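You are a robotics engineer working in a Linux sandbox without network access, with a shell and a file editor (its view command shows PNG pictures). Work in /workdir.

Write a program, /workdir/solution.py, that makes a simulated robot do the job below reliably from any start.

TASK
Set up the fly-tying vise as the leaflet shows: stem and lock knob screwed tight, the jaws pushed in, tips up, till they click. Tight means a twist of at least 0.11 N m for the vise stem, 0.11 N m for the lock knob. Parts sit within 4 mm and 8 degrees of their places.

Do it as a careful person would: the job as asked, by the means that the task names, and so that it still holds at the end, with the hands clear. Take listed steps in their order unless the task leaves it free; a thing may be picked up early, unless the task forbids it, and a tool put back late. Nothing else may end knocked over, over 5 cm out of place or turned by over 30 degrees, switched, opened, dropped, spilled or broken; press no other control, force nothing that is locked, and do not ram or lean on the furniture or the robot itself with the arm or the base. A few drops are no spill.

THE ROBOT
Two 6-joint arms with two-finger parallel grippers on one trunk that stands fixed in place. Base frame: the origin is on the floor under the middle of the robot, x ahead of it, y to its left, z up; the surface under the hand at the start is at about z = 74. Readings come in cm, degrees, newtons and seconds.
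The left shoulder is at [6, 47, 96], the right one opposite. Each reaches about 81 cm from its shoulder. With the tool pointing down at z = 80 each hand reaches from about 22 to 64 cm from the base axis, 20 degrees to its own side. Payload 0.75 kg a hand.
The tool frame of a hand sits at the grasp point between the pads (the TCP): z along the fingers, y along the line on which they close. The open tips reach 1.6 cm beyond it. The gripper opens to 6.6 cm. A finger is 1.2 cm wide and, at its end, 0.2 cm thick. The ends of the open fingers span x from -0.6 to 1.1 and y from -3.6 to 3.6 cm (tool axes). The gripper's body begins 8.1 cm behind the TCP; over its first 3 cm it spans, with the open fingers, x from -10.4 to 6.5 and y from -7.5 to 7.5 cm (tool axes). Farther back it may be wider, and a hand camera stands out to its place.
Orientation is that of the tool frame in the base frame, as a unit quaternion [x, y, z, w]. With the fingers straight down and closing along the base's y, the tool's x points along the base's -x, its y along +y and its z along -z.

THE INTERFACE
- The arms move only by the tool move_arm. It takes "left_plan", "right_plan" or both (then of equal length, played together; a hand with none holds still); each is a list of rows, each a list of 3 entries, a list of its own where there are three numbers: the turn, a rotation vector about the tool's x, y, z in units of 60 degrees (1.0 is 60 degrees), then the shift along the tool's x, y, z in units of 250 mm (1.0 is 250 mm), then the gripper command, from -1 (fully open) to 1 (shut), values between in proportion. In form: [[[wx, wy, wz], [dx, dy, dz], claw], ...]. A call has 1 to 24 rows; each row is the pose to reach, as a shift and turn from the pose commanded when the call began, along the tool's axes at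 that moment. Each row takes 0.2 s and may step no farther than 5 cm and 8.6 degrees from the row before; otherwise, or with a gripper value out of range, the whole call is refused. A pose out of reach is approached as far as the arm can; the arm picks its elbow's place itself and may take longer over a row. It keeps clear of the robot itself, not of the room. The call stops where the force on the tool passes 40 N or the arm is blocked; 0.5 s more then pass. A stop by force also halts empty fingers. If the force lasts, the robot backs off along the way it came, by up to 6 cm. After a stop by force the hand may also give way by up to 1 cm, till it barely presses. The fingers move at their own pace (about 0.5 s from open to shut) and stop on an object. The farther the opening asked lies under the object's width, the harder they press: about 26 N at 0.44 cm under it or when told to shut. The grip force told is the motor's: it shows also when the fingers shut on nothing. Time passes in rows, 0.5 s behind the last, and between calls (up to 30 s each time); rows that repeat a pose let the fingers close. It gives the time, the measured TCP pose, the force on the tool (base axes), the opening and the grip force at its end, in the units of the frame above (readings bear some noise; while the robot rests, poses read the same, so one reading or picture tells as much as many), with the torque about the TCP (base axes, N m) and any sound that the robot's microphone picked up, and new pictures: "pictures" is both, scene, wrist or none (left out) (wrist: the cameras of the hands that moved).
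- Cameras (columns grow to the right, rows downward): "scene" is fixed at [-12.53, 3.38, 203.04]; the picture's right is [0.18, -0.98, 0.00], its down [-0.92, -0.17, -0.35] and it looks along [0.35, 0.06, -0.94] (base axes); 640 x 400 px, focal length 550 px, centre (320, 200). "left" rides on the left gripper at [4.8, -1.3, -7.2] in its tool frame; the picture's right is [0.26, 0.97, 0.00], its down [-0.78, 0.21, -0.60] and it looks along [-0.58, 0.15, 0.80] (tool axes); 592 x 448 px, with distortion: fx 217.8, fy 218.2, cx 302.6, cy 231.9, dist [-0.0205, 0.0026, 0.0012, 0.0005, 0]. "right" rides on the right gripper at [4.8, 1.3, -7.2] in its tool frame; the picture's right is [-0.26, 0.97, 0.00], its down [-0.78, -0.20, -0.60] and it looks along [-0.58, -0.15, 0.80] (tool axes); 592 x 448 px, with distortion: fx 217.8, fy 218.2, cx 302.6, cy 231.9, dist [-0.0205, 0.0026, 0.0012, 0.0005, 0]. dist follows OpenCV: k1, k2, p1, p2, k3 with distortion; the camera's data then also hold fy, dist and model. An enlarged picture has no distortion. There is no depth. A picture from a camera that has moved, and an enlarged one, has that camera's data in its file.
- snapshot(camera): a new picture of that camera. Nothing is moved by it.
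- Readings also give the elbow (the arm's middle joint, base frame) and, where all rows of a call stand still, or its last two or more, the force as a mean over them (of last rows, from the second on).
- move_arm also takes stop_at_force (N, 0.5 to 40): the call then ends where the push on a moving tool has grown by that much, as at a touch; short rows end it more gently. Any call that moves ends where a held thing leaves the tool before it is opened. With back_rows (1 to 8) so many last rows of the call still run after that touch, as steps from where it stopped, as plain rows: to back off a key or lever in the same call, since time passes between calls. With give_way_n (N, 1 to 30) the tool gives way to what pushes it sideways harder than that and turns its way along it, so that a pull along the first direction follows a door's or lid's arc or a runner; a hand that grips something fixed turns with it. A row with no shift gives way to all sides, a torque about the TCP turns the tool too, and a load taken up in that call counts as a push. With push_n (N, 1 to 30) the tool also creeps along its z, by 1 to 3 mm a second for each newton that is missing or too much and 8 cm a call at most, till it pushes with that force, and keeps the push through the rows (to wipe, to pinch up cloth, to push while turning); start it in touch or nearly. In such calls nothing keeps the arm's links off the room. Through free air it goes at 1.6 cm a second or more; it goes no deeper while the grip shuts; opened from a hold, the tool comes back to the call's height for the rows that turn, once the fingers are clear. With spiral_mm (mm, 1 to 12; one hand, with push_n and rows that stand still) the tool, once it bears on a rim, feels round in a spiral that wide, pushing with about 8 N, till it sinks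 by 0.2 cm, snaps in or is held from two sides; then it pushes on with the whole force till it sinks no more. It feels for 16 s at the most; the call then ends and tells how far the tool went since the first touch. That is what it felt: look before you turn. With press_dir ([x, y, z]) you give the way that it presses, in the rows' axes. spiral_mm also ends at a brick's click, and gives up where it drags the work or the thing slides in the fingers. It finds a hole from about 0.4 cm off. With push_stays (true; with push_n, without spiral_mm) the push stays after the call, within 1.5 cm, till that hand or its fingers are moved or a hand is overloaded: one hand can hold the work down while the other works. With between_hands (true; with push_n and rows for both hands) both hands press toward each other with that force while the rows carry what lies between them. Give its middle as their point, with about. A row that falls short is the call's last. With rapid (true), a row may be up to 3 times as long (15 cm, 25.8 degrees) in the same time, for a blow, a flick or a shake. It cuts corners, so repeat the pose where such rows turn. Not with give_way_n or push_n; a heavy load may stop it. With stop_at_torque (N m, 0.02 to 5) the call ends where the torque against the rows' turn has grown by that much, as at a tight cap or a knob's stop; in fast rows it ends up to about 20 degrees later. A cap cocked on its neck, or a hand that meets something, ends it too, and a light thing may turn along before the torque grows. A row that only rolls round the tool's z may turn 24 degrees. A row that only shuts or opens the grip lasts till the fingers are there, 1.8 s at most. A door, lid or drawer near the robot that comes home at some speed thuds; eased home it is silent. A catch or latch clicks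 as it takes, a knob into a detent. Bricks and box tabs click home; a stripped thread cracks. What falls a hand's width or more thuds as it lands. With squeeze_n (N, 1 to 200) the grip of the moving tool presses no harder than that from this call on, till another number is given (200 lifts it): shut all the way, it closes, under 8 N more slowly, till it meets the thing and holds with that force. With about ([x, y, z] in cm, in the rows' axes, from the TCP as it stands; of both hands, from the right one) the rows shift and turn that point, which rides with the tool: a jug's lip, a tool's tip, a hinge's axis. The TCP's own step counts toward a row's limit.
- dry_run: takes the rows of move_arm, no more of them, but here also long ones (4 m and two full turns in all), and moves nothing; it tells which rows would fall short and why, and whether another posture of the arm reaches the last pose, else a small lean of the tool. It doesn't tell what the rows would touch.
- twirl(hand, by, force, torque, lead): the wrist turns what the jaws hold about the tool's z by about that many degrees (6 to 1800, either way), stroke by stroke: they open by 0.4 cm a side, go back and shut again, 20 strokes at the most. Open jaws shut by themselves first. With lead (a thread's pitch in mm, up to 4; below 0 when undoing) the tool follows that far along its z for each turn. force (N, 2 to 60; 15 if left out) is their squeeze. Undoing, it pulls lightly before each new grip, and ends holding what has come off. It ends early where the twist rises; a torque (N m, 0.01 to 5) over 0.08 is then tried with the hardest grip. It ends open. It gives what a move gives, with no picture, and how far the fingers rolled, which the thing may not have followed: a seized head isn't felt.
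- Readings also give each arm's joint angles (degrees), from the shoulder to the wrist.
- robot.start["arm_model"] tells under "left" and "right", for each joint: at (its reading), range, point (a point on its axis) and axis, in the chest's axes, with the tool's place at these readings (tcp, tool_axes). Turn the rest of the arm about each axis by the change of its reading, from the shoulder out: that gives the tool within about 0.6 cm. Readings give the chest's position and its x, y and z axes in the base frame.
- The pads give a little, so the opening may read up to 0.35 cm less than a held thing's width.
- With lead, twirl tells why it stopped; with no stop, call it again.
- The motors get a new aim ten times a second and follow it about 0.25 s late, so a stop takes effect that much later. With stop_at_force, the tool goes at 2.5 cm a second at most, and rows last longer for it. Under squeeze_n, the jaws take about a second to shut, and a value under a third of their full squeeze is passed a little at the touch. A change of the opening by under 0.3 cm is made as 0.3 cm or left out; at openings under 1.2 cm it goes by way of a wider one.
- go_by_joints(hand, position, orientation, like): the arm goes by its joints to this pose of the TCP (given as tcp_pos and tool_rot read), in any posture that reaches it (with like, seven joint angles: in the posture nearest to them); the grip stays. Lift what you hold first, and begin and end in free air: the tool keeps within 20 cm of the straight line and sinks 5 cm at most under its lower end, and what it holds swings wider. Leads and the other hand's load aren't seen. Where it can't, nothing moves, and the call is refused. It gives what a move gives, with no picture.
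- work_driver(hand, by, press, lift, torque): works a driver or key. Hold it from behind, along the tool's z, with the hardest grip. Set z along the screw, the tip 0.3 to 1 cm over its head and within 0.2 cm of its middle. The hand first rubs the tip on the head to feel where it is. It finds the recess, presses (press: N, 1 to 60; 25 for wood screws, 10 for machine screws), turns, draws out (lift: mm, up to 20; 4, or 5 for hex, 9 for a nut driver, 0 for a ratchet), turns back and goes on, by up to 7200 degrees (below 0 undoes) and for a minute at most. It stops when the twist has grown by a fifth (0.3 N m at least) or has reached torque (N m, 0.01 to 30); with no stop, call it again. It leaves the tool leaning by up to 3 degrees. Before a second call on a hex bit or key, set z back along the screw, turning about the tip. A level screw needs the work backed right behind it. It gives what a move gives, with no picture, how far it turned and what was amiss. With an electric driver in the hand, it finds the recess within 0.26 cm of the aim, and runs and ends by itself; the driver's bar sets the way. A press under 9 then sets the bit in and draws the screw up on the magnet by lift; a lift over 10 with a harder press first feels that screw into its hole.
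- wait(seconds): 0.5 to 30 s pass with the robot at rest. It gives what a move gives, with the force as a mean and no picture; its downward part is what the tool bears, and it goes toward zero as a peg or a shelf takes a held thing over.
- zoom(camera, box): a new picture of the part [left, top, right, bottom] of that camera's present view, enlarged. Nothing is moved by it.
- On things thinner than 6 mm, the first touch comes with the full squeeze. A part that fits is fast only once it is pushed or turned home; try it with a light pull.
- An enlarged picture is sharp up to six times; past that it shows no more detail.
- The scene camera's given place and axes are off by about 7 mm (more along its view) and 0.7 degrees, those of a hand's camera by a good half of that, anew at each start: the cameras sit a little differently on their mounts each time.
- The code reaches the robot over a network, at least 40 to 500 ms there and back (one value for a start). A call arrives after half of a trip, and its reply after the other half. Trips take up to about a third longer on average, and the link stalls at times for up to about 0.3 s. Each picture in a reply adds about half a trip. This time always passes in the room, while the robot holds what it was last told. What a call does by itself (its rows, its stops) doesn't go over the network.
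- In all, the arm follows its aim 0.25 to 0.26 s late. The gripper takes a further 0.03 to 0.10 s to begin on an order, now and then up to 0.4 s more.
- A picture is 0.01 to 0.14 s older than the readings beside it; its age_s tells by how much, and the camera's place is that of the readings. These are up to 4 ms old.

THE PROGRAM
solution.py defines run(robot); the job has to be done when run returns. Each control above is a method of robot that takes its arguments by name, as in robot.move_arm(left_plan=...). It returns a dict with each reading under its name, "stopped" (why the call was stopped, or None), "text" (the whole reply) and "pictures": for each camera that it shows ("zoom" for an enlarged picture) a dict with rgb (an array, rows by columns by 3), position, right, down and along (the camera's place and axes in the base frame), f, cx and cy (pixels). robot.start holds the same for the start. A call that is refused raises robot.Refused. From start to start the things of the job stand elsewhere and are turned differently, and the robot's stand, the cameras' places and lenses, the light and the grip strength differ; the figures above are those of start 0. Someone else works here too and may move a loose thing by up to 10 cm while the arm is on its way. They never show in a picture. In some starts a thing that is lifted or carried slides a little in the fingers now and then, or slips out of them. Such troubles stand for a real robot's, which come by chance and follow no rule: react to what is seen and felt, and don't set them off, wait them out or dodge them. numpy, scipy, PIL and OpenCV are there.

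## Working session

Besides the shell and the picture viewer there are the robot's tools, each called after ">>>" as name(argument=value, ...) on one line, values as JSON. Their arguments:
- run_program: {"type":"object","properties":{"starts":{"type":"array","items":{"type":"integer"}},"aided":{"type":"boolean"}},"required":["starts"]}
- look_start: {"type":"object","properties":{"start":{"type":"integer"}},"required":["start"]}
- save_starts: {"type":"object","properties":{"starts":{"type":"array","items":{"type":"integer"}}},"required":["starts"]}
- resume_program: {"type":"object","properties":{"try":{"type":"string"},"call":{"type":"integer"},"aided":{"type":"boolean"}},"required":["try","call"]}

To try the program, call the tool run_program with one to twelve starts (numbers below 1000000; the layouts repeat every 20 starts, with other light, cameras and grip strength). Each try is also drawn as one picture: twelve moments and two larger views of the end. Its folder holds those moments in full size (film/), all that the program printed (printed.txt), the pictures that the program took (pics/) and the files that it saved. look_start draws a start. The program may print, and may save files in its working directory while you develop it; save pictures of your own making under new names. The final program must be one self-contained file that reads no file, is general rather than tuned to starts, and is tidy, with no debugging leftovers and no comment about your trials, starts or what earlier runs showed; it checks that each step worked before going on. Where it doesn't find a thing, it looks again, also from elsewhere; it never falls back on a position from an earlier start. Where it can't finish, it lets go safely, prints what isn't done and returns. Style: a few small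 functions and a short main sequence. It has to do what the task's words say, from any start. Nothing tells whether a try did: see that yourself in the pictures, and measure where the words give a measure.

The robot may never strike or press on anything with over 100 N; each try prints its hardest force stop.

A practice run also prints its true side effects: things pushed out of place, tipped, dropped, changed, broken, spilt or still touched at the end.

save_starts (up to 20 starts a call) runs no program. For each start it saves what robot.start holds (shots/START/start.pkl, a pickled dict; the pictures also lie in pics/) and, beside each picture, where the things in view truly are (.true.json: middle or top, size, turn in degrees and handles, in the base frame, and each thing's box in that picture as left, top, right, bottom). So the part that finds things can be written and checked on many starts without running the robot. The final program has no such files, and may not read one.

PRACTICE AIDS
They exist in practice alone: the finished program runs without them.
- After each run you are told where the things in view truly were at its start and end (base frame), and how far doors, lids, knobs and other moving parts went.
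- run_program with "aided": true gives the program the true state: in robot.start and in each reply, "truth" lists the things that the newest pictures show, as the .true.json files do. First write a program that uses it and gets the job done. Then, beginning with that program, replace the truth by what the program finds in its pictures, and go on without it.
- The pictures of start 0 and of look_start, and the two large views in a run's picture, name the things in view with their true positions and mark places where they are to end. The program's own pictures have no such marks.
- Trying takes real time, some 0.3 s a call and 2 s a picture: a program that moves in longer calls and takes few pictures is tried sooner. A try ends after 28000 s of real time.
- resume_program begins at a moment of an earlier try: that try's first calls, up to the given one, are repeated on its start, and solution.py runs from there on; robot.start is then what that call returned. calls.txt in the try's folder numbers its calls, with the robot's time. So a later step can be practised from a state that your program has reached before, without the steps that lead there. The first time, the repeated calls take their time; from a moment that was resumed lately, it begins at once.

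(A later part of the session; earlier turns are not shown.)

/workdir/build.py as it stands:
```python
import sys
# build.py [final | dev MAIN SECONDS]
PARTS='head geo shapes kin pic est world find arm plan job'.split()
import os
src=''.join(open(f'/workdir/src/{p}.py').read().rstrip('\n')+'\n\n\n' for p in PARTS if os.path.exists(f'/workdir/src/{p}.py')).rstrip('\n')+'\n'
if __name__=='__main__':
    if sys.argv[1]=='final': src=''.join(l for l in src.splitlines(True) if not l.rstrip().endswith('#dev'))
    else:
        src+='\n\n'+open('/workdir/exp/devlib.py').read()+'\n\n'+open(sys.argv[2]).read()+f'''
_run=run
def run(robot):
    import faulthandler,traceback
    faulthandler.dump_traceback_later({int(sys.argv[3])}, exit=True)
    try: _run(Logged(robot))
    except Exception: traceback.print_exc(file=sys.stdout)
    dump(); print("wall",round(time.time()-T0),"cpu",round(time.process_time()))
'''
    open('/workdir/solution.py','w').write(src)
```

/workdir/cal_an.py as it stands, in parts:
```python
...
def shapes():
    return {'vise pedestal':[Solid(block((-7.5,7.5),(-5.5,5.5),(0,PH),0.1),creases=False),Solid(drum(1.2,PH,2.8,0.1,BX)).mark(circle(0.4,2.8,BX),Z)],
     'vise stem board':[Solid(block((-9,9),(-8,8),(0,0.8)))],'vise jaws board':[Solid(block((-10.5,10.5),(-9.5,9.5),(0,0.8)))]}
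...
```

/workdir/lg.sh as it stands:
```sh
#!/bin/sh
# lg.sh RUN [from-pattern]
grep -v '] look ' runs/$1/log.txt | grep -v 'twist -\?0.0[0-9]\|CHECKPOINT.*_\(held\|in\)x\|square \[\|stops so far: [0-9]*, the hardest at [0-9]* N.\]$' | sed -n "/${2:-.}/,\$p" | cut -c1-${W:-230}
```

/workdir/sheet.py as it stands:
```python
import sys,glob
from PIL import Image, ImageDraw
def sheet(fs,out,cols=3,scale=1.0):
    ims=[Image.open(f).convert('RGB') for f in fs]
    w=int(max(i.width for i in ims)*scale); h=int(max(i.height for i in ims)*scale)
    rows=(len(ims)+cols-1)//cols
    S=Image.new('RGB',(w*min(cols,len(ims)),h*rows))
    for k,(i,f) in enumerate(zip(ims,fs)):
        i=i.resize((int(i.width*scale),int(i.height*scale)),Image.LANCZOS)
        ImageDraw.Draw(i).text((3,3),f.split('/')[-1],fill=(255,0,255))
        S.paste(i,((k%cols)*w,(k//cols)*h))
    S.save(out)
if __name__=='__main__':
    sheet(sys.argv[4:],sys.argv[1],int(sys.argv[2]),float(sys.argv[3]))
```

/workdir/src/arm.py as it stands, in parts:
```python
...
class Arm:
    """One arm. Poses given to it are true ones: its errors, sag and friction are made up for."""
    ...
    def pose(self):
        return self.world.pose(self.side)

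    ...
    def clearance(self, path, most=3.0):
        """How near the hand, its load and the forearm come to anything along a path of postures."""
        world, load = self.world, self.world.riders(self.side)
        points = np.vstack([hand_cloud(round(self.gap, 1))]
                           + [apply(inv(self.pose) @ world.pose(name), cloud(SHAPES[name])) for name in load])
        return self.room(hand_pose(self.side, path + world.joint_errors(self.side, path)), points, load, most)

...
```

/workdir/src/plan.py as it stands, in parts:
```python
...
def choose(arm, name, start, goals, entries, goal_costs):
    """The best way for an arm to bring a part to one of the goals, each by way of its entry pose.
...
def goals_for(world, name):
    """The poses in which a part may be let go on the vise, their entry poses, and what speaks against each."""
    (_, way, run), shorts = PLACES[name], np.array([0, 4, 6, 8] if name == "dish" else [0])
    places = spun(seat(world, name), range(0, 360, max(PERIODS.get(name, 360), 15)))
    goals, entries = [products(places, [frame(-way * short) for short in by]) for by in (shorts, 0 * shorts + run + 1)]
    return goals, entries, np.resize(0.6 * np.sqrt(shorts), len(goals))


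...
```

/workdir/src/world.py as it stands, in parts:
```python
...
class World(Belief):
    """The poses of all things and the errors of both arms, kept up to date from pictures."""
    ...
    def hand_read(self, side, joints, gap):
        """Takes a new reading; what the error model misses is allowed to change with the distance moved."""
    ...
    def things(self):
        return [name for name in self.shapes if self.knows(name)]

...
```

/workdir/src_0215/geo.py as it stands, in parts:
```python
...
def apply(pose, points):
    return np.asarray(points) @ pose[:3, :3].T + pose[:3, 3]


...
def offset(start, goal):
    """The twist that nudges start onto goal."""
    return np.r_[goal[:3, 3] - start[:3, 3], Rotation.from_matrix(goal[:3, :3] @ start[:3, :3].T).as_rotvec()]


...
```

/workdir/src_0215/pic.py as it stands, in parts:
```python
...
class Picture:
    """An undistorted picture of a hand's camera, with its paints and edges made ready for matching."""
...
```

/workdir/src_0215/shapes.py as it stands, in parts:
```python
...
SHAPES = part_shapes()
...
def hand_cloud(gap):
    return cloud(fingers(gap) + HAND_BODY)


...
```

```bash
cd /workdir; cat > pm.py <<'E'
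from dev1 import *
def log(*a): print(*a)
def truth(*a): return ''
def err(a,b): return offset(a,b)*np.repeat([1,57.3],3)
def load(d,n,ck=None,after=True):
    ck=ck or sorted(glob.glob(d+'/ck_*.pkl'))[0]
    CALLS,w,aa=pickle.load(open(ck,'rb'))
    keep,w2,gaps,side,wood,pic=pickle.load(open(d+'/L%03d.pkl'%n,'rb'))
    W=World(); W.__dict__.update(w2 if after else keep,shapes=dict(SHAPES)); arms=[Arm.__new__(Arm) for _ in aa]
    for a,dd,o in zip(arms,aa,arms[::-1]):
        a.__dict__.update(dd,robot=None,world=W,other=o); a.joints=W.joints[a.side]; a.gap=gaps[a.side]; W.hand_read(a.side,a.joints,a.gap)
    arms.sort(key=lambda a:a.side)
    return W,arms,Picture(side,pic,wood)
def gaps(W,pose,gap,skip=()):
    pts=apply(pose,hand_cloud(gap)); return {n:round(float(c),2) for n in W.things() if n not in skip and (c:=clearance(pts,[(W.pose(n),W.shapes[n])],5))<2}
E
cat > t_b.py <<'E'
from pm import *
d='runs/034_start4'
W,(L,R),pic=load(d,274,after=False)
for n in 'knob','stem board','table': print(n,err(np.eye(4),W.pose(n)))
c,g,_=choose(R,'knob',W.pose('knob'),*goals_for(W,'knob')); print(c,g,gaps(W,W.pose('knob')@g,3.98,['right']))
for k in 274,276:
    W,(L,R),pic=load(d,k)
    for n in 'knob','stem board','table': print(n,err(np.eye(4),W.pose(n)))
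    print(gaps(W,W.pose('knob')@g,3.98,['right']))
import collections
F=[]
for f in glob.glob('runs/03[34]*/rec.pkl'):
    F+=[norm(r[3]) for r in pickle.load(open(f,'rb'))]
print(np.percentile(F,[50,75,90,95,97,99]))
E
export OMP_NUM_THREADS=1 OPENBLAS_NUM_THREADS=1; timeout 200 python3 t_b.py; sed -n '1,14p' runs/034_start4/log.txt | cut -c1-250;  W=220 ./lg.sh 034_start0 | grep -v 'CHECKPOINT\|discover \|guide \|press \|peck \|turn ' | cut -c1-200
```

```text
knob [ 39.46 -23.61  73.89  13.5    1.4   -2.82]
stem board [ 44.74 -14.17  74.04  -0.    -0.   -89.5 ]
table [ 0.    0.   74.04 -0.   -0.   -0.  ]
4.689775596982763 [[-0.   -1.   -0.    0.  ]
 [-0.91  0.   -0.41  0.65]
 [ 0.41  0.   -0.91  1.97]
 [ 0.    0.    0.    1.  ]] {'table': 0.24, 'stem board': 0.04, 'knob': 0.84}
knob [ 39.74 -23.7   73.64  14.79  -1.6   -5.07]
stem board [ 44.74 -14.18  74.04  -0.    -0.   -89.51]
table [ 0.    0.   74.04 -0.   -0.   -0.  ]
{'table': 0.03, 'stem board': -0.03, 'knob': 0.84}
knob [ 39.73 -23.68  73.68  14.37  -1.42  -4.62]
stem board [ 44.74 -14.18  74.04  -0.    -0.   -89.51]
table [ 0.    0.   74.04 -0.   -0.   -0.  ]
{'table': 0.07, 'stem board': -0.03, 'knob': 0.84}
[ 2.31  3.82  6.8  11.59 15.65 18.43]
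[18 16s] discover pedestal [1.98, 2.46, 2.45, 1.56, 2.42, 1.54] ('table', array([ 37.55,   5.93,  74.  ,  -0.  ,  -0.  , -13.35])) {'pedestal': ([40.6, 4.7, 75.4], 167.0, 0)}
[18 16s] discover stem board [0.7, 0.49, -0.05, -0.14, -0.29, -0.5] ('table', array([ 44.66, -13.98,  74.03,  -0.  ,   0.  , -90.17])) {'stem board': ([44.0, -14.5, 75.0], -90.0, 0)}
[18 16s] discover jaws board [1.71, -0.36, -0.16, -0.2, -0.1, -0.16] ('table', array([ 43.6 ,  30.29,  74.05,  -0.  ,   0.  , 119.53])) {'jaws board': ([43.6, 29.7, 74.9], -61.0, 0)}
[18 16s] discover leaflet [0.64, 1.43, 1.49, 1.54, 0.49, 0.55] ('table', array([61.58,  0.43, 74.04, -0.  , -0.  ,  1.51])) {'leaflet': ([71.0, 0.0, 87.3], -89.0, 0)}
[18 16s] discover head [0.2, 0.65, 0.16, -0.09, -0.04, 0.15] ('table', array([ 39.89, -10.49,  74.67,   0.49,  -1.48,  90.78])) {'head': ([40.9, -11.3, 75.9], 76.0, 90)}
[18 16s] discover jaws [0.82, -0.3, -0.39, -0.46, -0.0, -0.38] ('table', array([ 51.31,  28.58,  76.75,  -0.03,  -0.75, 119.42])) {'jaws': ([49.1, 32.1, 77.2], 110.0, 90)}
[18 16s] discover dish [1.0, 1.5, 0.6, 0.14, 0.49, 0.57] ('table', array([ 44.45,  28.3 ,  74.93,  -0.2 ,  -1.46, 119.57])) {'dish': ([42.6, 31.1, 75.8], -61.0, 0)}
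[18 16s] discover cradle [-0.86, 0.7, -0.27, -0.07, -0.84, -0.1] ('table', array([ 41.26,  21.84,  74.74,   0.38,  -0.13, 119.53])) {'cradle': ([38.2, 26.7, 77.2], -61.0, 0)}
[18 16s] discover sleeve [1.24, 1.53, 0.1, -0.22] ('table', array([29.25, -5.84, 74.81,  0.39, 89.61, -2.36])) {'sleeve': ([32.1, -6.3, 74.9], -92.0, 90)}
[18 16s] discover knob [0.38, 0.16, 0.06, 0.22, 0.2, 0.42] ('table', array([ 40.39, -24.43,  74.7 , -75.72,   5.07, 148.16])) {'knob': ([39.0, -24.5, 75.0], 75.0, 31)}
[18 16s] discover stem [0.13, 0.32, -0.17, -0.15, -0.17, -0.05] ('table', array([ 48.6 , -19.02,  74.8 ,   0.27,  -0.14,   1.42])) {'stem': ([48.0, -19.5, 83.8], -90.0, 0)}
[18 16s] CHECKPOINT stem_1
[20 35s] look right stem stem 0.28 0.29 moved [-0.05 -0.    0.02  0.58  0.03  0.65]
[20 35s] square [(0.26, 0), (0.28, 1), (0.39, 5), (0.61, -44), (0.38, -2), (0.29, -1)] {'stem': ([48.0, -19.5, 83.8], -90.0, 0)}
[20 38s] plan stem left 1.20 [-0.   -0.17  6.61] tilt 34
[28 51s] grip stem 1.09 [ 4.11 -0.07  5.25]
[67 112s] straddle [ 0.02 -0.02  0.04 -0.1  -0.09  0.03] [ 0.02 -0.01 -0.05 -0.06 -0.02  4.51]  TRUE ped (41.8 15.6 75.4; 7.0) stem [-0.02  0.09 11.1 ] yaw 90 tilt 0
[108 172s] hand yaw -8.3
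[116 186s] tight stem False True [-0.02  0.02  1.78 -0.01 -0.02 -4.29]  TRUE ped (41.8 15.7 75.4; 8.0) stem [-0.04 -0.04 10.6 ] yaw 85 tilt 0 head [17.26 15.3   1.9 ] yaw -102 tilt 90 dish [ 10.48 -26
[116 186s] plan dish left 2.17 [0.92 0.   1.72] tilt -42
[124 202s] grip dish 2.1 [-0.28 -0.03  1.79]
[146 248s] lay dish [-0.03  0.   -0.   -0.29  0.58 -0.17] [-3.6, 1.7, 6.9]  TRUE ped (41.8 15.7 75.4; 8.0) dish [ 3.69 -0.06  5.6 ] yaw 179 tilt 1
[150 253s] laid dish [-0.02  0.02 -0.    1.22  2.07 -1.24]  TRUE ped (41.8 15.7 75.4; 8.0) dish [ 3.69 -0.06  5.5 ] yaw 179 tilt 2
[150 253s] plan sleeve left 2.29 [-1.06  0.    4.49] tilt 75
[158 269s] grip sleeve 1.68 [ 3.67 -0.31  2.18]
[178 304s] lay sleeve [ 0.03  0.02  0.01  0.15 -0.15  0.03] [-4.5, 1.8, 6.4]  TRUE ped (41.8 15.7 75.4; 8.0) sleeve [-0.04 -0.04  9.9 ] yaw 27 tilt 180
[182 308s] laid sleeve [0.04 0.02 0.01 0.81 0.26 0.2 ]  TRUE ped (41.8 15.7 75.4; 8.0) sleeve [-0.04 -0.04  9.9 ] yaw 27 tilt 180
[182 308s] plan cradle left 0.77 [-0.17 -0.1   1.9 ] tilt 0
[190 325s] grip cradle 2.1 [0.24 0.05 1.77]
[209 356s] lay cradle [-0.01 -0.    0.08 -0.57 -0.42 -0.08] [-3.0, 0.4, 7.1]  TRUE ped (41.8 15.7 75.4; 8.0) cradle [ 3.74 -4.71 15.5 ] yaw 129 tilt 0
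[213 361s] laid cradle [-0.02 -0.    0.07 -1.03  1.89 -0.16]  TRUE ped (41.8 15.7 75.4; 8.0) cradle [ 3.84 -4.72 15.3 ] yaw 129 tilt 2
[213 361s] plan head left 1.01 [0.29 0.   2.02] tilt 12
[221 376s] grip head 2.33 [0.17 0.07 2.02]
[239 404s] lay head [-0.    0.02 -0.05  1.31  0.82  0.1 ] [-1.0, 0.5, 4.8]  TRUE ped (41.8 15.7 75.4; 8.0) head [-0.52 -1.28 17.4 ] yaw -1 tilt 90
[243 408s] laid head [-0.01 -0.02 -0.05  1.53  0.61  0.37]  TRUE ped (41.8 15.7 75.4; 8.0) head [-0.52 -1.28 17.4 ] yaw -20 tilt 90
[243 408s] plan knob right 2.67 [-0.03 -0.03  2.17] tilt 12
[252 445s] grip knob 2.29 [0.36 0.07 2.07]
[254 446s] aside knob [33.    1.   74.79  0.    0.    0.  ]
[260 455s] plan knob left 1.19 [-0.19 -0.05  1.9 ] tilt 0
[273 482s] grip knob 2.27 [ 0.17 -0.09  2.1 ]
[301 530s] straddle [ 0.06  0.07 -0.11  0.26  0.06 -0.15] [-0.   -0.06  0.02  0.19  0.31  0.1 ]  TRUE ped (41.8 15.7 75.4; 8.0) knob [-0.04 -0.04 19.9 ] yaw -164 tilt 0
[355 615s] hand yaw -18.4
[361 624s] tight knob False True [ -0.     0.    18.56  -0.01   0.04 -18.97]  TRUE ped (41.9 15.8 75.4; 7.0) knob [-0.03 -0.01 19.3 ] yaw 178 tilt 0 head [-0.49 -1.26 17.4 ] yaw -43 tilt 90 dish [ 3.6
[361 624s] plan jaws left 1.07 [3.47 0.   1.08] tilt -12
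[369 638s] grip jaws 1.53 [-3.64  0.08  0.17]
[387 666s] slide [0.19 0.   0.01 0.63 0.02 0.2 ] [-2.3  0.2 -2.4]  TRUE ped (41.9 15.8 75.4; 7.0) jaws [ 6.33 -0.69 18.  ] yaw 67 tilt 90
[387 666s] steady cradle right 3.29 [-0.45  0.78  0.8 ] tilt -90
[403 694s]    ! move_arm None ['heard: snap']
[420 722s] review dish [-0.01  0.   -0.04 -0.8   0.52 -3.75]  TRUE ped (41.9 15.8 75.4; 7.0) dish [ 3.67 -0.26  5.6 ] yaw 177 tilt 0
[426 735s] review cradle [-0.03 -0.03  0.06 -1.02  1.96 -0.26]  TRUE ped (41.9 15.8 75.4; 7.0) cradle [ 2.08 -5.81 15.3 ] yaw 110 tilt 2
[428 744s] END  TRUE ped (41.9 15.8 75.4; 7.0) stem [-0.03 -0.01 10.6 ] yaw 83 tilt 0 dish [ 3.67 -0.26  5.6 ] yaw 177 tilt 0 sleeve [-0.03 -0.01  9.9 ] yaw 26 tilt 180 cradle [ 2.08 -5.81 15.3 ] yaw 
```

```bash
cd /workdir; for d in runs/0[23]*; do if grep -q 'tight stem\|hand yaw' $d/log.txt 2>/dev/null; then echo "== $d"; awk '/peck stem/{print} /straddle.*stem \[/{print} /tight stem/{print; exit} /turn 14[0-9][0-9] |turn 139/{print} /hand yaw/{print}' $d/log.txt | sed -e 's/TRUE ped ([^;]*; /ped(/' -e 's/ head \[.*//' -e 's/trim.*ped/ped/' -e 's/ gap.*//' | cut -c1-170; fi; done | tail -n 120
```

```text
== runs/020_start1
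[40 66s] peck stem [ 0.32 -0.27  0.51 -5.85  0.2  -0.  ] sunk -0.01 ped(-98.0) stem [ 0.7  -0.26 11.6 ] yaw -178 tilt 6
[47 75s] peck stem [-0.05  0.55  0.46  0.58 -0.5  -0.09] sunk 0.04 ped(-98.0) stem [ 0.54  0.22 11.6 ] yaw -179 tilt 1
[53 82s] peck stem [-0.27 -0.34  0.5  -2.05  0.5   0.33] sunk -0.00 ped(-98.0) stem [ 0.03  0.25 11.6 ] yaw -178 tilt 2
[59 90s] peck stem [ 0.2   0.33  0.49  1.76 -0.91 -0.15] sunk 0.01 ped(-98.0) stem [ 0.17 -0.03 11.6 ] yaw -179 tilt 1
[65 98s] peck stem [-0.    0.   -0.02 -0.22  0.15 -0.5 ] sunk 0.52 ped(-99.0) stem [ 0.05 -0.02 11.1 ] yaw -178 tilt 0
[84 133s] straddle [-0.01  0.03 -0.11  0.05  0.11 -0.23] [ 0.04  0.   -0.1  -0.18  0.   -0.08]  ped(-99.0) stem [ 0.05 -0.02 11.1 ] yaw -178 tilt 0
[127 189s] turn 1404 twist 0.03 lag -1.0
[128 190s] turn 1434 twist 0.19 lag -1.4
[129 191s] turn 1442 twist 0.24 lag -1.2
[134 194s] tight stem hand yaw 1.8 [-0.01  0.01  1.75 -0.02 -0.    3.45]  ped(-100.0) stem [ 0.02  0.11 10.6 ] yaw -177 tilt 0
== runs/020_start19
[40 85s] peck stem [-0.   -0.02 -0.01  0.14 -0.02  0.18] sunk 0.51 ped(-89.0) stem [-0.   -0.03 11.1 ] yaw 90 tilt 0
[54 118s] straddle [ 0.03  0.12 -0.08  0.11  0.2   0.24] [-0.01  0.01 -0.06  0.2  -0.1  -1.32]  ped(-89.0) stem [-0.   -0.03 11.1 ] yaw 90 tilt 0
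[95 188s] turn 1393 twist 0.09 lag -0.7
[96 189s] turn 1423 twist 0.08 lag -0.6
[97 190s] turn 1453 twist 0.07 lag -1.0
[98 192s] turn 1483 twist 0.04 lag -0.7
[106 200s] tight stem hand yaw 3.9 [-0.    0.    1.72  0.01 -0.02  6.92]  ped(-93.0) stem [-0.   -0.01 10.6 ] yaw 97 tilt 0
== runs/022_start1
[39 66s] peck stem [ 0.07 -0.02  0.22  3.35 -1.9  -0.83] sunk 0.28 ped(-98.0) stem [ 0.28 -0.12 11.3 ] yaw -92 tilt 2
[42 70s] peck stem [ 0.01  0.04  0.05 -0.08 -0.4  -0.03] sunk 0.45 ped(-98.0) stem [ 0.05  0.05 11.1 ] yaw -92 tilt 0
[58 99s] straddle [ 0.05 -0.   -0.02 -0.04 -0.15 -0.41] [-0.04  0.   -0.12  0.13 -0.01 -0.28]  ped(-98.0) stem [ 0.05  0.05 11.1 ] yaw -92 tilt 0
[108 162s] turn 1402 twist 0.09 lag -0.6
[109 163s] turn 1432 twist 0.20 lag -0.8
[110 164s] turn 1440 twist 0.24 lag -0.9
[115 167s] tight stem hand yaw 1.8 [-0.02 -0.    1.55 -0.01  0.17  1.44]  ped(-98.0) stem [ 0.05  0.05 10.6 ] yaw -89 tilt 0
== runs/022_start19
[41 85s] peck stem [-0.82  0.25  0.37  0.13  0.78  0.88] sunk 0.13 ped(-89.0) stem [ 0.6  -0.14 11.6 ] yaw 87 tilt 1
[47 96s] peck stem [ 0.02 -0.17  0.24  0.43  0.49  0.  ] sunk 0.26 ped(-89.0) stem [-0.1   0.07 11.5 ] yaw 86 tilt 1
[50 100s] peck stem [ 0.1  -0.08 -0.14  0.32 -0.11  0.15] sunk 0.64 ped(-89.0) stem [ 0.    0.07 11.1 ] yaw 86 tilt 0
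[66 138s] straddle [ 0.03 -0.01 -0.02 -0.05  0.07  0.11] [-0.    0.01 -0.1   0.23 -0.08 -2.59]  ped(-89.0) stem [ 0.    0.07 11.1 ] yaw 86 tilt 0
[115 217s] turn 1398 twist 0.05 lag -1.0
[116 219s] turn 1428 twist 0.19 lag -0.9
[117 220s] turn 1436 twist 0.24 lag -1.0
[122 224s] tight stem hand yaw 3.8 [-0.01 -0.01  1.69 -0.02  0.03  2.99]  ped(-90.0) stem [ 0.   0.  10.6] yaw 94 tilt 0
== runs/023_start1
[41 64s] peck stem [-0.31  0.32  0.27  0.21  0.    0.53] sunk -1.00 ped(-98.0) stem [-0.04  0.04 11.1 ] yaw -92 tilt 0
[49 74s] peck stem [ 0.2   0.07  0.45  0.07 -0.41  0.06] sunk 0.05 ped(-99.0) stem [ 0.37 -0.07 11.6 ] yaw -92 tilt 1
[52 77s] peck stem [ 0.83 -0.3   0.44  0.38 -0.51  0.48] sunk -1.00 ped(-99.0) stem [ 0.81 -0.3  11.6 ] yaw -91 tilt 0
[58 84s] peck stem [-0.27  0.46  0.58  0.08 -0.47  0.33] sunk -1.00 ped(-99.0) stem [-0.01  0.38 11.6 ] yaw -92 tilt 0
[64 91s] peck stem [-0.25  0.06  0.11 -0.13 -0.43  1.21] sunk 0.39 ped(-99.0) stem [ 0.04  0.08 11.1 ] yaw -92 tilt 0
[82 120s] straddle [-0.06 -0.01 -0.08  0.07 -0.06  0.01] [-0.   -0.03 -0.07 -0.2   0.06  0.8 ]  ped(-99.0) stem [ 0.04  0.08 11.1 ] yaw -92 tilt 0
[135 185s] turn 1408 twist 0.02 idle 0.02 lag -0.4
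[136 186s] turn 1438 twist 0.19 idle 0.02 lag -1.0
[141 188s] tight stem hand yaw 5.2 [-0.01 -0.01  1.69  0.   -0.01  3.98]  ped(-99.0) stem [ 0.04  0.08 10.6 ] yaw -86 tilt 0
== runs/023_start19
[40 79s] peck stem [ 0.   -0.    0.03  0.29  0.13 -0.36] sunk 0.47 ped(-89.0) stem [-0.   -0.03 11.1 ] yaw 95 tilt 0
[57 115s] straddle [-0.16  0.08 -0.09  0.18  0.35 -0.01] [-0.    0.01  0.02  0.05 -0.16  7.1 ]  ped(-89.0) stem [-0.   -0.03 11.1 ] yaw 95 tilt 0
[102 190s] turn 1393 twist 0.01 idle 0.04 lag -0.6
[103 192s] turn 1423 twist 0.09 idle 0.04 lag -0.8
[104 193s] turn 1429 twist 0.15 idle 0.04 lag -0.7
[105 194s] turn 1435 twist 0.21 idle 0.04 lag -1.0
[110 198s] tight stem hand yaw 14.5 [-0.01  0.    1.75  0.02  0.02 16.36]  ped(-92.0) stem [ 0.1   0.06 10.6 ] yaw 106 tilt 0
== runs/033_start11
[56 98s] peck stem [ 0.   -0.02 -0.   -0.12 -0.24  0.48] sunk 0.50 ped(40.0) stem [ 0.09  0.01 11.1 ] yaw 1 tilt 0
[74 130s] straddle [ 0.07 -0.07  0.03  0.06  0.13  0.08] [ 0.    0.   -0.03 -0.05 -0.11  6.46]  ped(40.0) stem [ 0.09  0.01 11.1 ] yaw 1 tilt 0
[117 190s] turn 1419 twist 0.03 idle 0.06 lag -0.8
[118 192s] turn 1449 twist 0.20 idle 0.06 lag -1.2
[119 192s] hand yaw -5.7
[125 203s] tight stem False True [-0.01  0.    1.76 -0.16 -0.03 -2.9 ]  ped(40.0) stem [ 0.09  0.01 10.6 ] yaw -2 tilt 0
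== runs/033_start15
[43 69s] peck stem [ 0.1  -0.14  0.45 -1.08  0.07  0.18] sunk 0.05 ped(-31.0) stem [-0.08 -0.   11.6 ] yaw 85 tilt 2
[46 72s] peck stem [ 0.1  -0.23  0.49 -2.75 -0.57  0.25] sunk 0.01 ped(-31.0) stem [ 0.02 -0.17 11.6 ] yaw 85 tilt 3
[53 81s] peck stem [-0.01 -0.04  0.02 -0.37 -0.02  0.48] sunk 0.48 ped(-31.0) stem [ 0.    0.05 11.1 ] yaw 85 tilt 0
[70 110s] straddle [-0.1  -0.02  0.03  0.17  0.17  0.06] [ 0.02  0.01 -0.01  0.09 -0.24  1.3 ]  ped(-31.0) stem [ 0.    0.05 11.1 ] yaw 85 tilt 0
[111 166s] turn 1404 twist 0.01 idle 0.03 lag -0.1
[112 167s] turn 1434 twist 0.15 idle 0.03 lag -0.7
[113 168s] turn 1438 twist 0.19 idle 0.03 lag -1.1
[114 169s] turn 1442 twist 0.24 idle 0.03 lag -0.9
[115 170s] hand yaw -3.2
[121 179s] tight stem False True [-0.    0.    1.75  0.03 -0.04 -0.6 ]  ped(-31.0) stem [ 0.    0.05 10.6 ] yaw 88 tilt 0
== runs/034_start0
[42 71s] peck stem [-0.24 -0.11  0.53 -0.24  1.06  0.39] sunk -0.03 ped(6.0) stem [-0.02  0.02 11.6 ] yaw 88 tilt 2
[45 76s] peck stem [-0.26 -0.11  0.5  -1.63  3.56 -0.17] sunk -0.00 ped(6.0) stem [-0.34 -0.15 11.6 ] yaw 88 tilt 4
[51 84s] peck stem [-0.03  0.05  0.06  0.26 -0.05 -0.03] sunk 0.44 ped(7.0) stem [ 0.08  0.08 11.1 ] yaw 90 tilt 0
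[67 112s] straddle [ 0.02 -0.02  0.04 -0.1  -0.09  0.03] [ 0.02 -0.01 -0.05 -0.06 -0.02  4.51]  ped(7.0) stem [-0.02  0.09 11.1 ] yaw 90 tilt 0
[101 166s] turn 1398 twist 0.02 idle 0.01 lag -0.6
[102 167s] turn 1412 twist -0.02 idle 0.01 lag -0.7
[103 168s] turn 1426 twist 0.05 idle 0.01 lag -0.8
[104 169s] turn 1440 twist 0.12 idle 0.01 lag -0.9
[105 170s] turn 1444 twist 0.14 idle 0.01 lag -0.6
[106 171s] turn 1448 twist 0.16 idle 0.01 lag -0.7
[107 171s] turn 1452 twist 0.17 idle 0.01 lag -0.4
[108 172s] hand yaw -8.3
[116 186s] tight stem False True [-0.02  0.02  1.78 -0.01 -0.02 -4.29]  ped(8.0) stem [-0.04 -0.04 10.6 ] yaw 85 tilt 0
== runs/034_start4
[41 62s] peck stem [ 0.01  0.02 -0.04  0.01 -0.13 -1.44] sunk 0.54 ped(167.0) stem [-0.  -0.  11.1] yaw -94 tilt 0
[57 91s] straddle [ 0.05 -0.06 -0.03 -0.19 -0.13  0.05] [ 0.01 -0.01 -0.09  0.14  0.03 -0.04]  ped(167.0) stem [-0.  -0.  11.1] yaw -94 tilt 0
[91 142s] turn 1398 twist 0.05 idle 0.02 lag -0.2
[92 143s] turn 1412 twist 0.06 idle 0.02 lag -0.6
[93 144s] turn 1426 twist 0.14 idle 0.02 lag -0.9
[94 145s] turn 1430 twist 0.14 idle 0.02 lag -0.7
[95 146s] turn 1434 twist 0.21 idle 0.02 lag -0.8
[96 147s] turn 1438 twist 0.22 idle 0.02 lag -0.7
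[97 148s] hand yaw 1.0
[103 157s] tight stem False True [ 0.01 -0.01  1.77 -0.1   0.05 -0.61]  ped(168.0) stem [ 0.02 -0.03 10.6 ] yaw -91 tilt 0
```

```bash
cd /workdir; d=runs/034_start0; sed -n '/steady cradle/,$p' $d/log.txt | cut -c1-250 | grep -v 'press '; grep 'press ' $d/log.txt | tail -n 12 | cut -c1-260; ls $d/L39* $d/L4* | grep jpg
```

```text
[387 666s] steady cradle right 3.29 [-0.45  0.78  0.8 ] tilt -90
[391 676s] look right cradle cradle 0.36 0.34 0.35 |jaws board 0.41 |head 0.24 |jaws 0.40 |sleeve 0.01 |knob 0.63 moved [-0.04  0.18 -0.31 -0.94 -0.52 -0.11]
[393 679s] look right cradle cradle 0.35 0.36 0.39 |jaws board 0.51 |head 0.18 |jaws 0.54 |sleeve 0.17 moved [ 0.16  0.02 -0.07 -0.12 -0.33 -0.11]
[395 682s] CHECKPOINT steadied
[403 694s]    ! move_arm None ['heard: snap']
[415 712s] CHECKPOINT jaws_3
[419 722s] look left pedestal pedestal -0.13 moved [-0.13 -0.17 -0.01 -0.07  0.07 -1.2 ]
[420 722s] look right pedestal pedestal 0.22 0.19 |stem 0.48 0.41 0.37 moved [-0.15  0.56 -0.41 -0.32  0.29  0.23]
[420 722s] discover dish [0.4, 0.5, -0.17, -0.13] ('pedestal', array([  45.13,   16.37,   78.54,    0.72,    1.29, -176.84])) {'dish': ([42.2, 16.1, 79.6], 4.0, 0)}
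[420 722s] review dish [-0.01  0.   -0.04 -0.8   0.52 -3.75]  TRUE ped (41.9 15.8 75.4; 7.0) dish [ 3.67 -0.26  5.6 ] yaw 177 tilt 0
[420 722s] CHECKPOINT dish_1
[425 735s] look left pedestal pedestal -0.11 moved [ 0.18  0.21  0.33 -0.39  0.37 -0.02]
[426 735s] look right pedestal pedestal 0.23 0.22 |stem 0.41 0.40 0.44 moved [-0.39  0.19 -0.16 -0.11  0.36 -0.29]
[426 735s] discover cradle [-0.28, -0.14, -0.15, -0.14] ('pedestal', array([45.1 , 16.29, 87.09,  0.  ,  0.  , 88.84])) {'cradle': ([43.1, 21.8, 89.3], -63.0, 2)}
[426 735s] review cradle [-0.03 -0.03  0.06 -1.02  1.96 -0.26]  TRUE ped (41.9 15.8 75.4; 7.0) cradle [ 2.08 -5.81 15.3 ] yaw 110 tilt 2
[426 735s] CHECKPOINT cradle_1
[428 744s] END  TRUE ped (41.9 15.8 75.4; 7.0) stem [-0.03 -0.01 10.6 ] yaw 83 tilt 0 dish [ 3.67 -0.26  5.6 ] yaw 177 tilt 0 sleeve [-0.03 -0.01  9.9 ] yaw 26 tilt 180 cradle [ 2.08 -5.81 15.3 ] yaw 110 tilt 2 head [-0.5  -1.36 17.4 ] yaw -17 tilt 9
[397 685s] press 4 [ 4.    0.04 -0.01] [-7.4  2.1 -1. ] | [-4.4  -0.04 -7.98] [-0.8 -9.5 13.5] | [ 0.04  0.01 -0.03 -0.03  0.12 -0.45] [ 0.03  0.06 -0.04  0.39  0.19 -0.07]  TRUE ped (41.9 15.8 75.4; 7.0) jaws [ 6.22 -0.78 18.  ] yaw 75 tilt 90
[399 688s] press 8 [ 8.    0.08 -0.03] [-6.2 -1.8 -1.2] | [ -8.8   -0.09 -10.97] [ 6.6 -3.7 11.5] | [ 0.04  0.01 -0.04 -0.29 -0.19 -0.26] [ 0.02  0.08 -0.03 -0.31  0.44 -0.12]  TRUE ped (41.9 15.8 75.4; 7.0) jaws [ 6.22 -0.78 18.  ] yaw 21 tilt 90
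[401 691s] press 11 [11.    0.11 -0.04] [-14.1   1.1  -1.6] | [ -9.98  -0.1  -10.96] [ 8.6 -3.2 11.3] | [ 0.08  0.02 -0.04 -0.17 -0.11 -0.27] [ 0.01  0.09 -0.04 -0.36  0.56 -0.16]  TRUE ped (41.9 15.8 75.4; 7.0) jaws [ 6.22 -0.78 18.  ] yaw 43 tilt 90
[403 694s] press 13 [13.    0.13 -0.05] [-12.5  -1.3   4.7] | [ -9.99  -0.1  -10.96] [10.6 -0.5 11.5] | [ 0.16 -0.02 -0.03 -0.24 -0.34 -0.28] [ 0.02  0.05 -0.05 -0.11  0.39 -0.32]  TRUE ped (41.9 15.8 75.4; 7.0) jaws [ 6.13 -0.67 18.  ] yaw 26 tilt 90
[405 697s] press 9 [ 9.    0.09 -0.03] [-10.9   1.6  -1.7] | [ -9.9   -0.1  -10.96] [10.1  0.4 12.5] | [ 0.14 -0.01 -0.02 -0.21 -0.27 -0.28] [ 0.01  0.04 -0.06 -0.02  0.49 -0.33]  TRUE ped (41.9 15.8 75.4; 7.0) jaws [ 6.12 -0.76 18.  ] yaw 35 tilt 90
[407 700s] press 5 [ 5.    0.05 -0.02] [-5.9  0.8 -3.9] | [-5.5  -0.05 -9.98] [5.5 0.3 9.1] | [ 0.12 -0.   -0.01 -0.13 -0.27 -0.47] [-0.   -0.01 -0.05 -0.06  0.34 -0.25]  TRUE ped (41.9 15.8 75.4; 7.0) jaws [ 6.12 -0.76 18.  ] yaw 67 tilt 90
[409 702s] press 1 [ 1.    0.01 -0.  ] [ 0.  -1.2  0.7] | [-1.1  -0.01 -2.  ] [-1.  -3.   2.5] | [ 0.11 -0.02 -0.01 -0.18 -0.22 -0.37] [-0.02 -0.02 -0.02  0.07  0.01 -0.12]  TRUE ped (41.9 15.8 75.4; 7.0) jaws [ 6.12 -0.76 18.  ] yaw 72 tilt 90
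[411 706s] press 0 [ 0.  0. -0.] [ 3.2 -3.4  1.4] | [-0. -0.  0.] [ -6.6 -12.8   3.4] | [ 0.14  0.03 -0.01 -0.23 -0.29 -0.27] [ 0.02  0.01 -0.01 -0.27  0.01  0.11]  TRUE ped (41.9 15.8 75.4; 7.0) jaws [ 6.12 -0.76 18.  ] yaw 62 tilt 90
runs/034_start0/L391_r_cradle.jpg
runs/034_start0/L393_r_cradle.jpg
runs/034_start0/L419_l_pedestal.jpg
runs/034_start0/L420_r_pedestal.jpg
runs/034_start0/L425_l_pedestal.jpg
runs/034_start0/L426_r_pedestal.jpg
```

```bash
cd /workdir; d=runs/034_start0; python3 sheet.py s1.jpg 3 0.55 $d/L391_r_cradle.jpg $d/L393_r_cradle.jpg $d/L419_l_pedestal.jpg $d/L420_r_pedestal.jpg $d/L425_l_pedestal.jpg $d/L426_r_pedestal.jpg
```

```text
(no output)
```

View /workdir/s1.jpg

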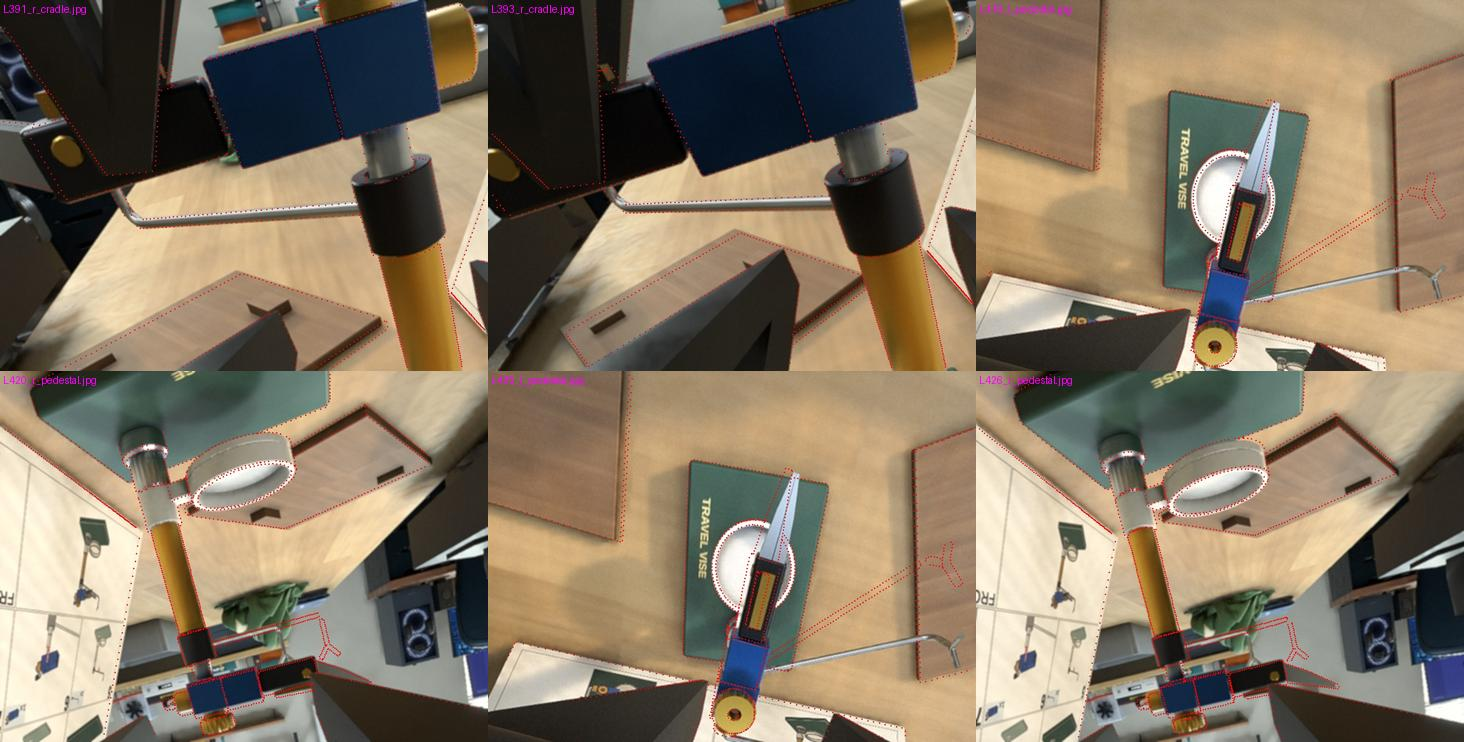

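```bash
cd /workdir; cp -r src src_0310; grep -n 'obstacles\|\.room(' src/*.py t_plan.py t_jaws.py; sed -n 1,160p src/geo.py | grep -n -A14 'def clearance\|def cloud'; cat t_plan.py
```

```text
src/arm.py:172:        return self.room(hand_pose(self.side, path + world.joint_errors(self.side, path)), points, load, most)
src/arm.py:176:        most = clearance(np.vstack([apply(pose, points) for pose in poses]), world.obstacles([self.side, *ignored]), most)
src/geo.py:148:def clearance(points, obstacles, most=3.0):
src/geo.py:149:    """The least distance from the points to the obstacles, a list of poses with their solids."""
src/geo.py:150:    for pose, solids in obstacles:
src/job.py:39:        blockers = [(frame(-eye[:3]) @ pose, solids) for pose, solids in world.obstacles([arm.side, "stem", "table"])]
src/plan.py:57:            room = arm.room(poses, open_hand, [name] + [arm.other.side] * (not world.riders(arm.other.side)), room)
src/plan.py:107:    others = world.obstacles([name, *HANDED, "table", "stem board", "jaws board"])
src/world.py:124:    def obstacles(self, ignored):
122:    def cloud(self):
123-        """Points spread over the surface."""
124-        spacing = 0.6 if self.paint else 1.3
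125-        n = int(2 * self.radius / spacing) + 1
126-        weights = np.array([(i, j, n - i - j) for i in range(n + 1) for j in range(n + 1 - i)]) / n
127-        points = np.vstack([self.points, *(weights @ self.points[self.hull.simplices])])
128-        return points[np.unique(np.round(points / spacing) @ [1, 1e3, 1e6], return_index=True)[1]]
129-
130-    def gap(self, points):
131-        return (points @ self.planes[:, :3].T + self.planes[:, 3]).max(-1)
132-
133-    def hides(self, eye, points):
134-        """Which of the points lie behind this solid as seen from the eye."""
135-        rays, middle = points - eye, self.centre - eye
136-        along = np.clip(rays @ middle / (rays * rays).sum(1), 0, 1)
--
144:def cloud(solids):
145-    return np.vstack([solid.cloud for solid in solids])
146-
147-
148:def clearance(points, obstacles, most=3.0):
149-    """The least distance from the points to the obstacles, a list of poses with their solids."""
150-    for pose, solids in obstacles:
151-        local = apply(inv(pose), points)
152-        low, high = local.min(0) - most, local.max(0) + most
153-        for solid in solids:
154-            first, last = solid.hull.min_bound, solid.hull.max_bound
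155-            if (first < high).all() and (last > low).all():
156-                near = local[((local > first - most) & (local < last + most)).all(1)]
157-                most = min(most, solid.gap(near).min(initial=most))
158-    return most
159-
160-
exec(open('/workdir/dev1.py').read())
class R: pass
def setup(s):
    r=R(); r.start=pickle.load(open(f'/workdir/shots/{s}/start.pkl','rb')); W=World(); A={h:Arm(r,W,h) for h in HANDED}; A['left'].other,A['right'].other=A['right'],A['left']
    for n,t in truth0(s).items():
        if n: W.put(n,init_pose(n,t),doubt(.1,1))
    return W,A
def fmt(h,c,g): return '-' if g is None else '%s%.1f t%.0f'%(h[0],c,angle(-g[:3,2],Z)*np.sign(-g[2,0]+1e-9))
if __name__=='__main__':
  for s in map(int,sys.argv[1:]):
    W,A=setup(s); P=W.pose('pedestal'); out=[]; t0=time.time()
    for n,(pl,way,run) in PLACES.items():
        G=goals_for(W,n); res=[]
        for h in HANDED:
            c,g,goal=choose(A[h],n,W.pose(n),*G)
            res.append(fmt(h,c,g)+(' +%.0f'%(goal[2,3]-(P@pl)[2,3]) if n=='dish' and g is not None else ''))
        if n=='dish': res+=['again '+fmt(h,*choose(A[h],n,P@pl@shift(z=6),*only(P@pl))[:2]) for h in HANDED]
        out.append(n+' '+'/'.join(res)); W.put(n,P@(pl if n!='stem' else shift(z=1.8)),doubt(.1,1))
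    print(s,'rL %.0f rR %.0f'%tuple(norm((P[:3,3]-shoulder(h))[:2]) for h in HANDED),'aL %.0f aR %.0f'%tuple(wrap(heading(P[:3,0])-heading(P[:3,3]-shoulder(h))) for h in HANDED),' | '.join(out),'%.0fs'%(time.time()-t0),flush=True)
```

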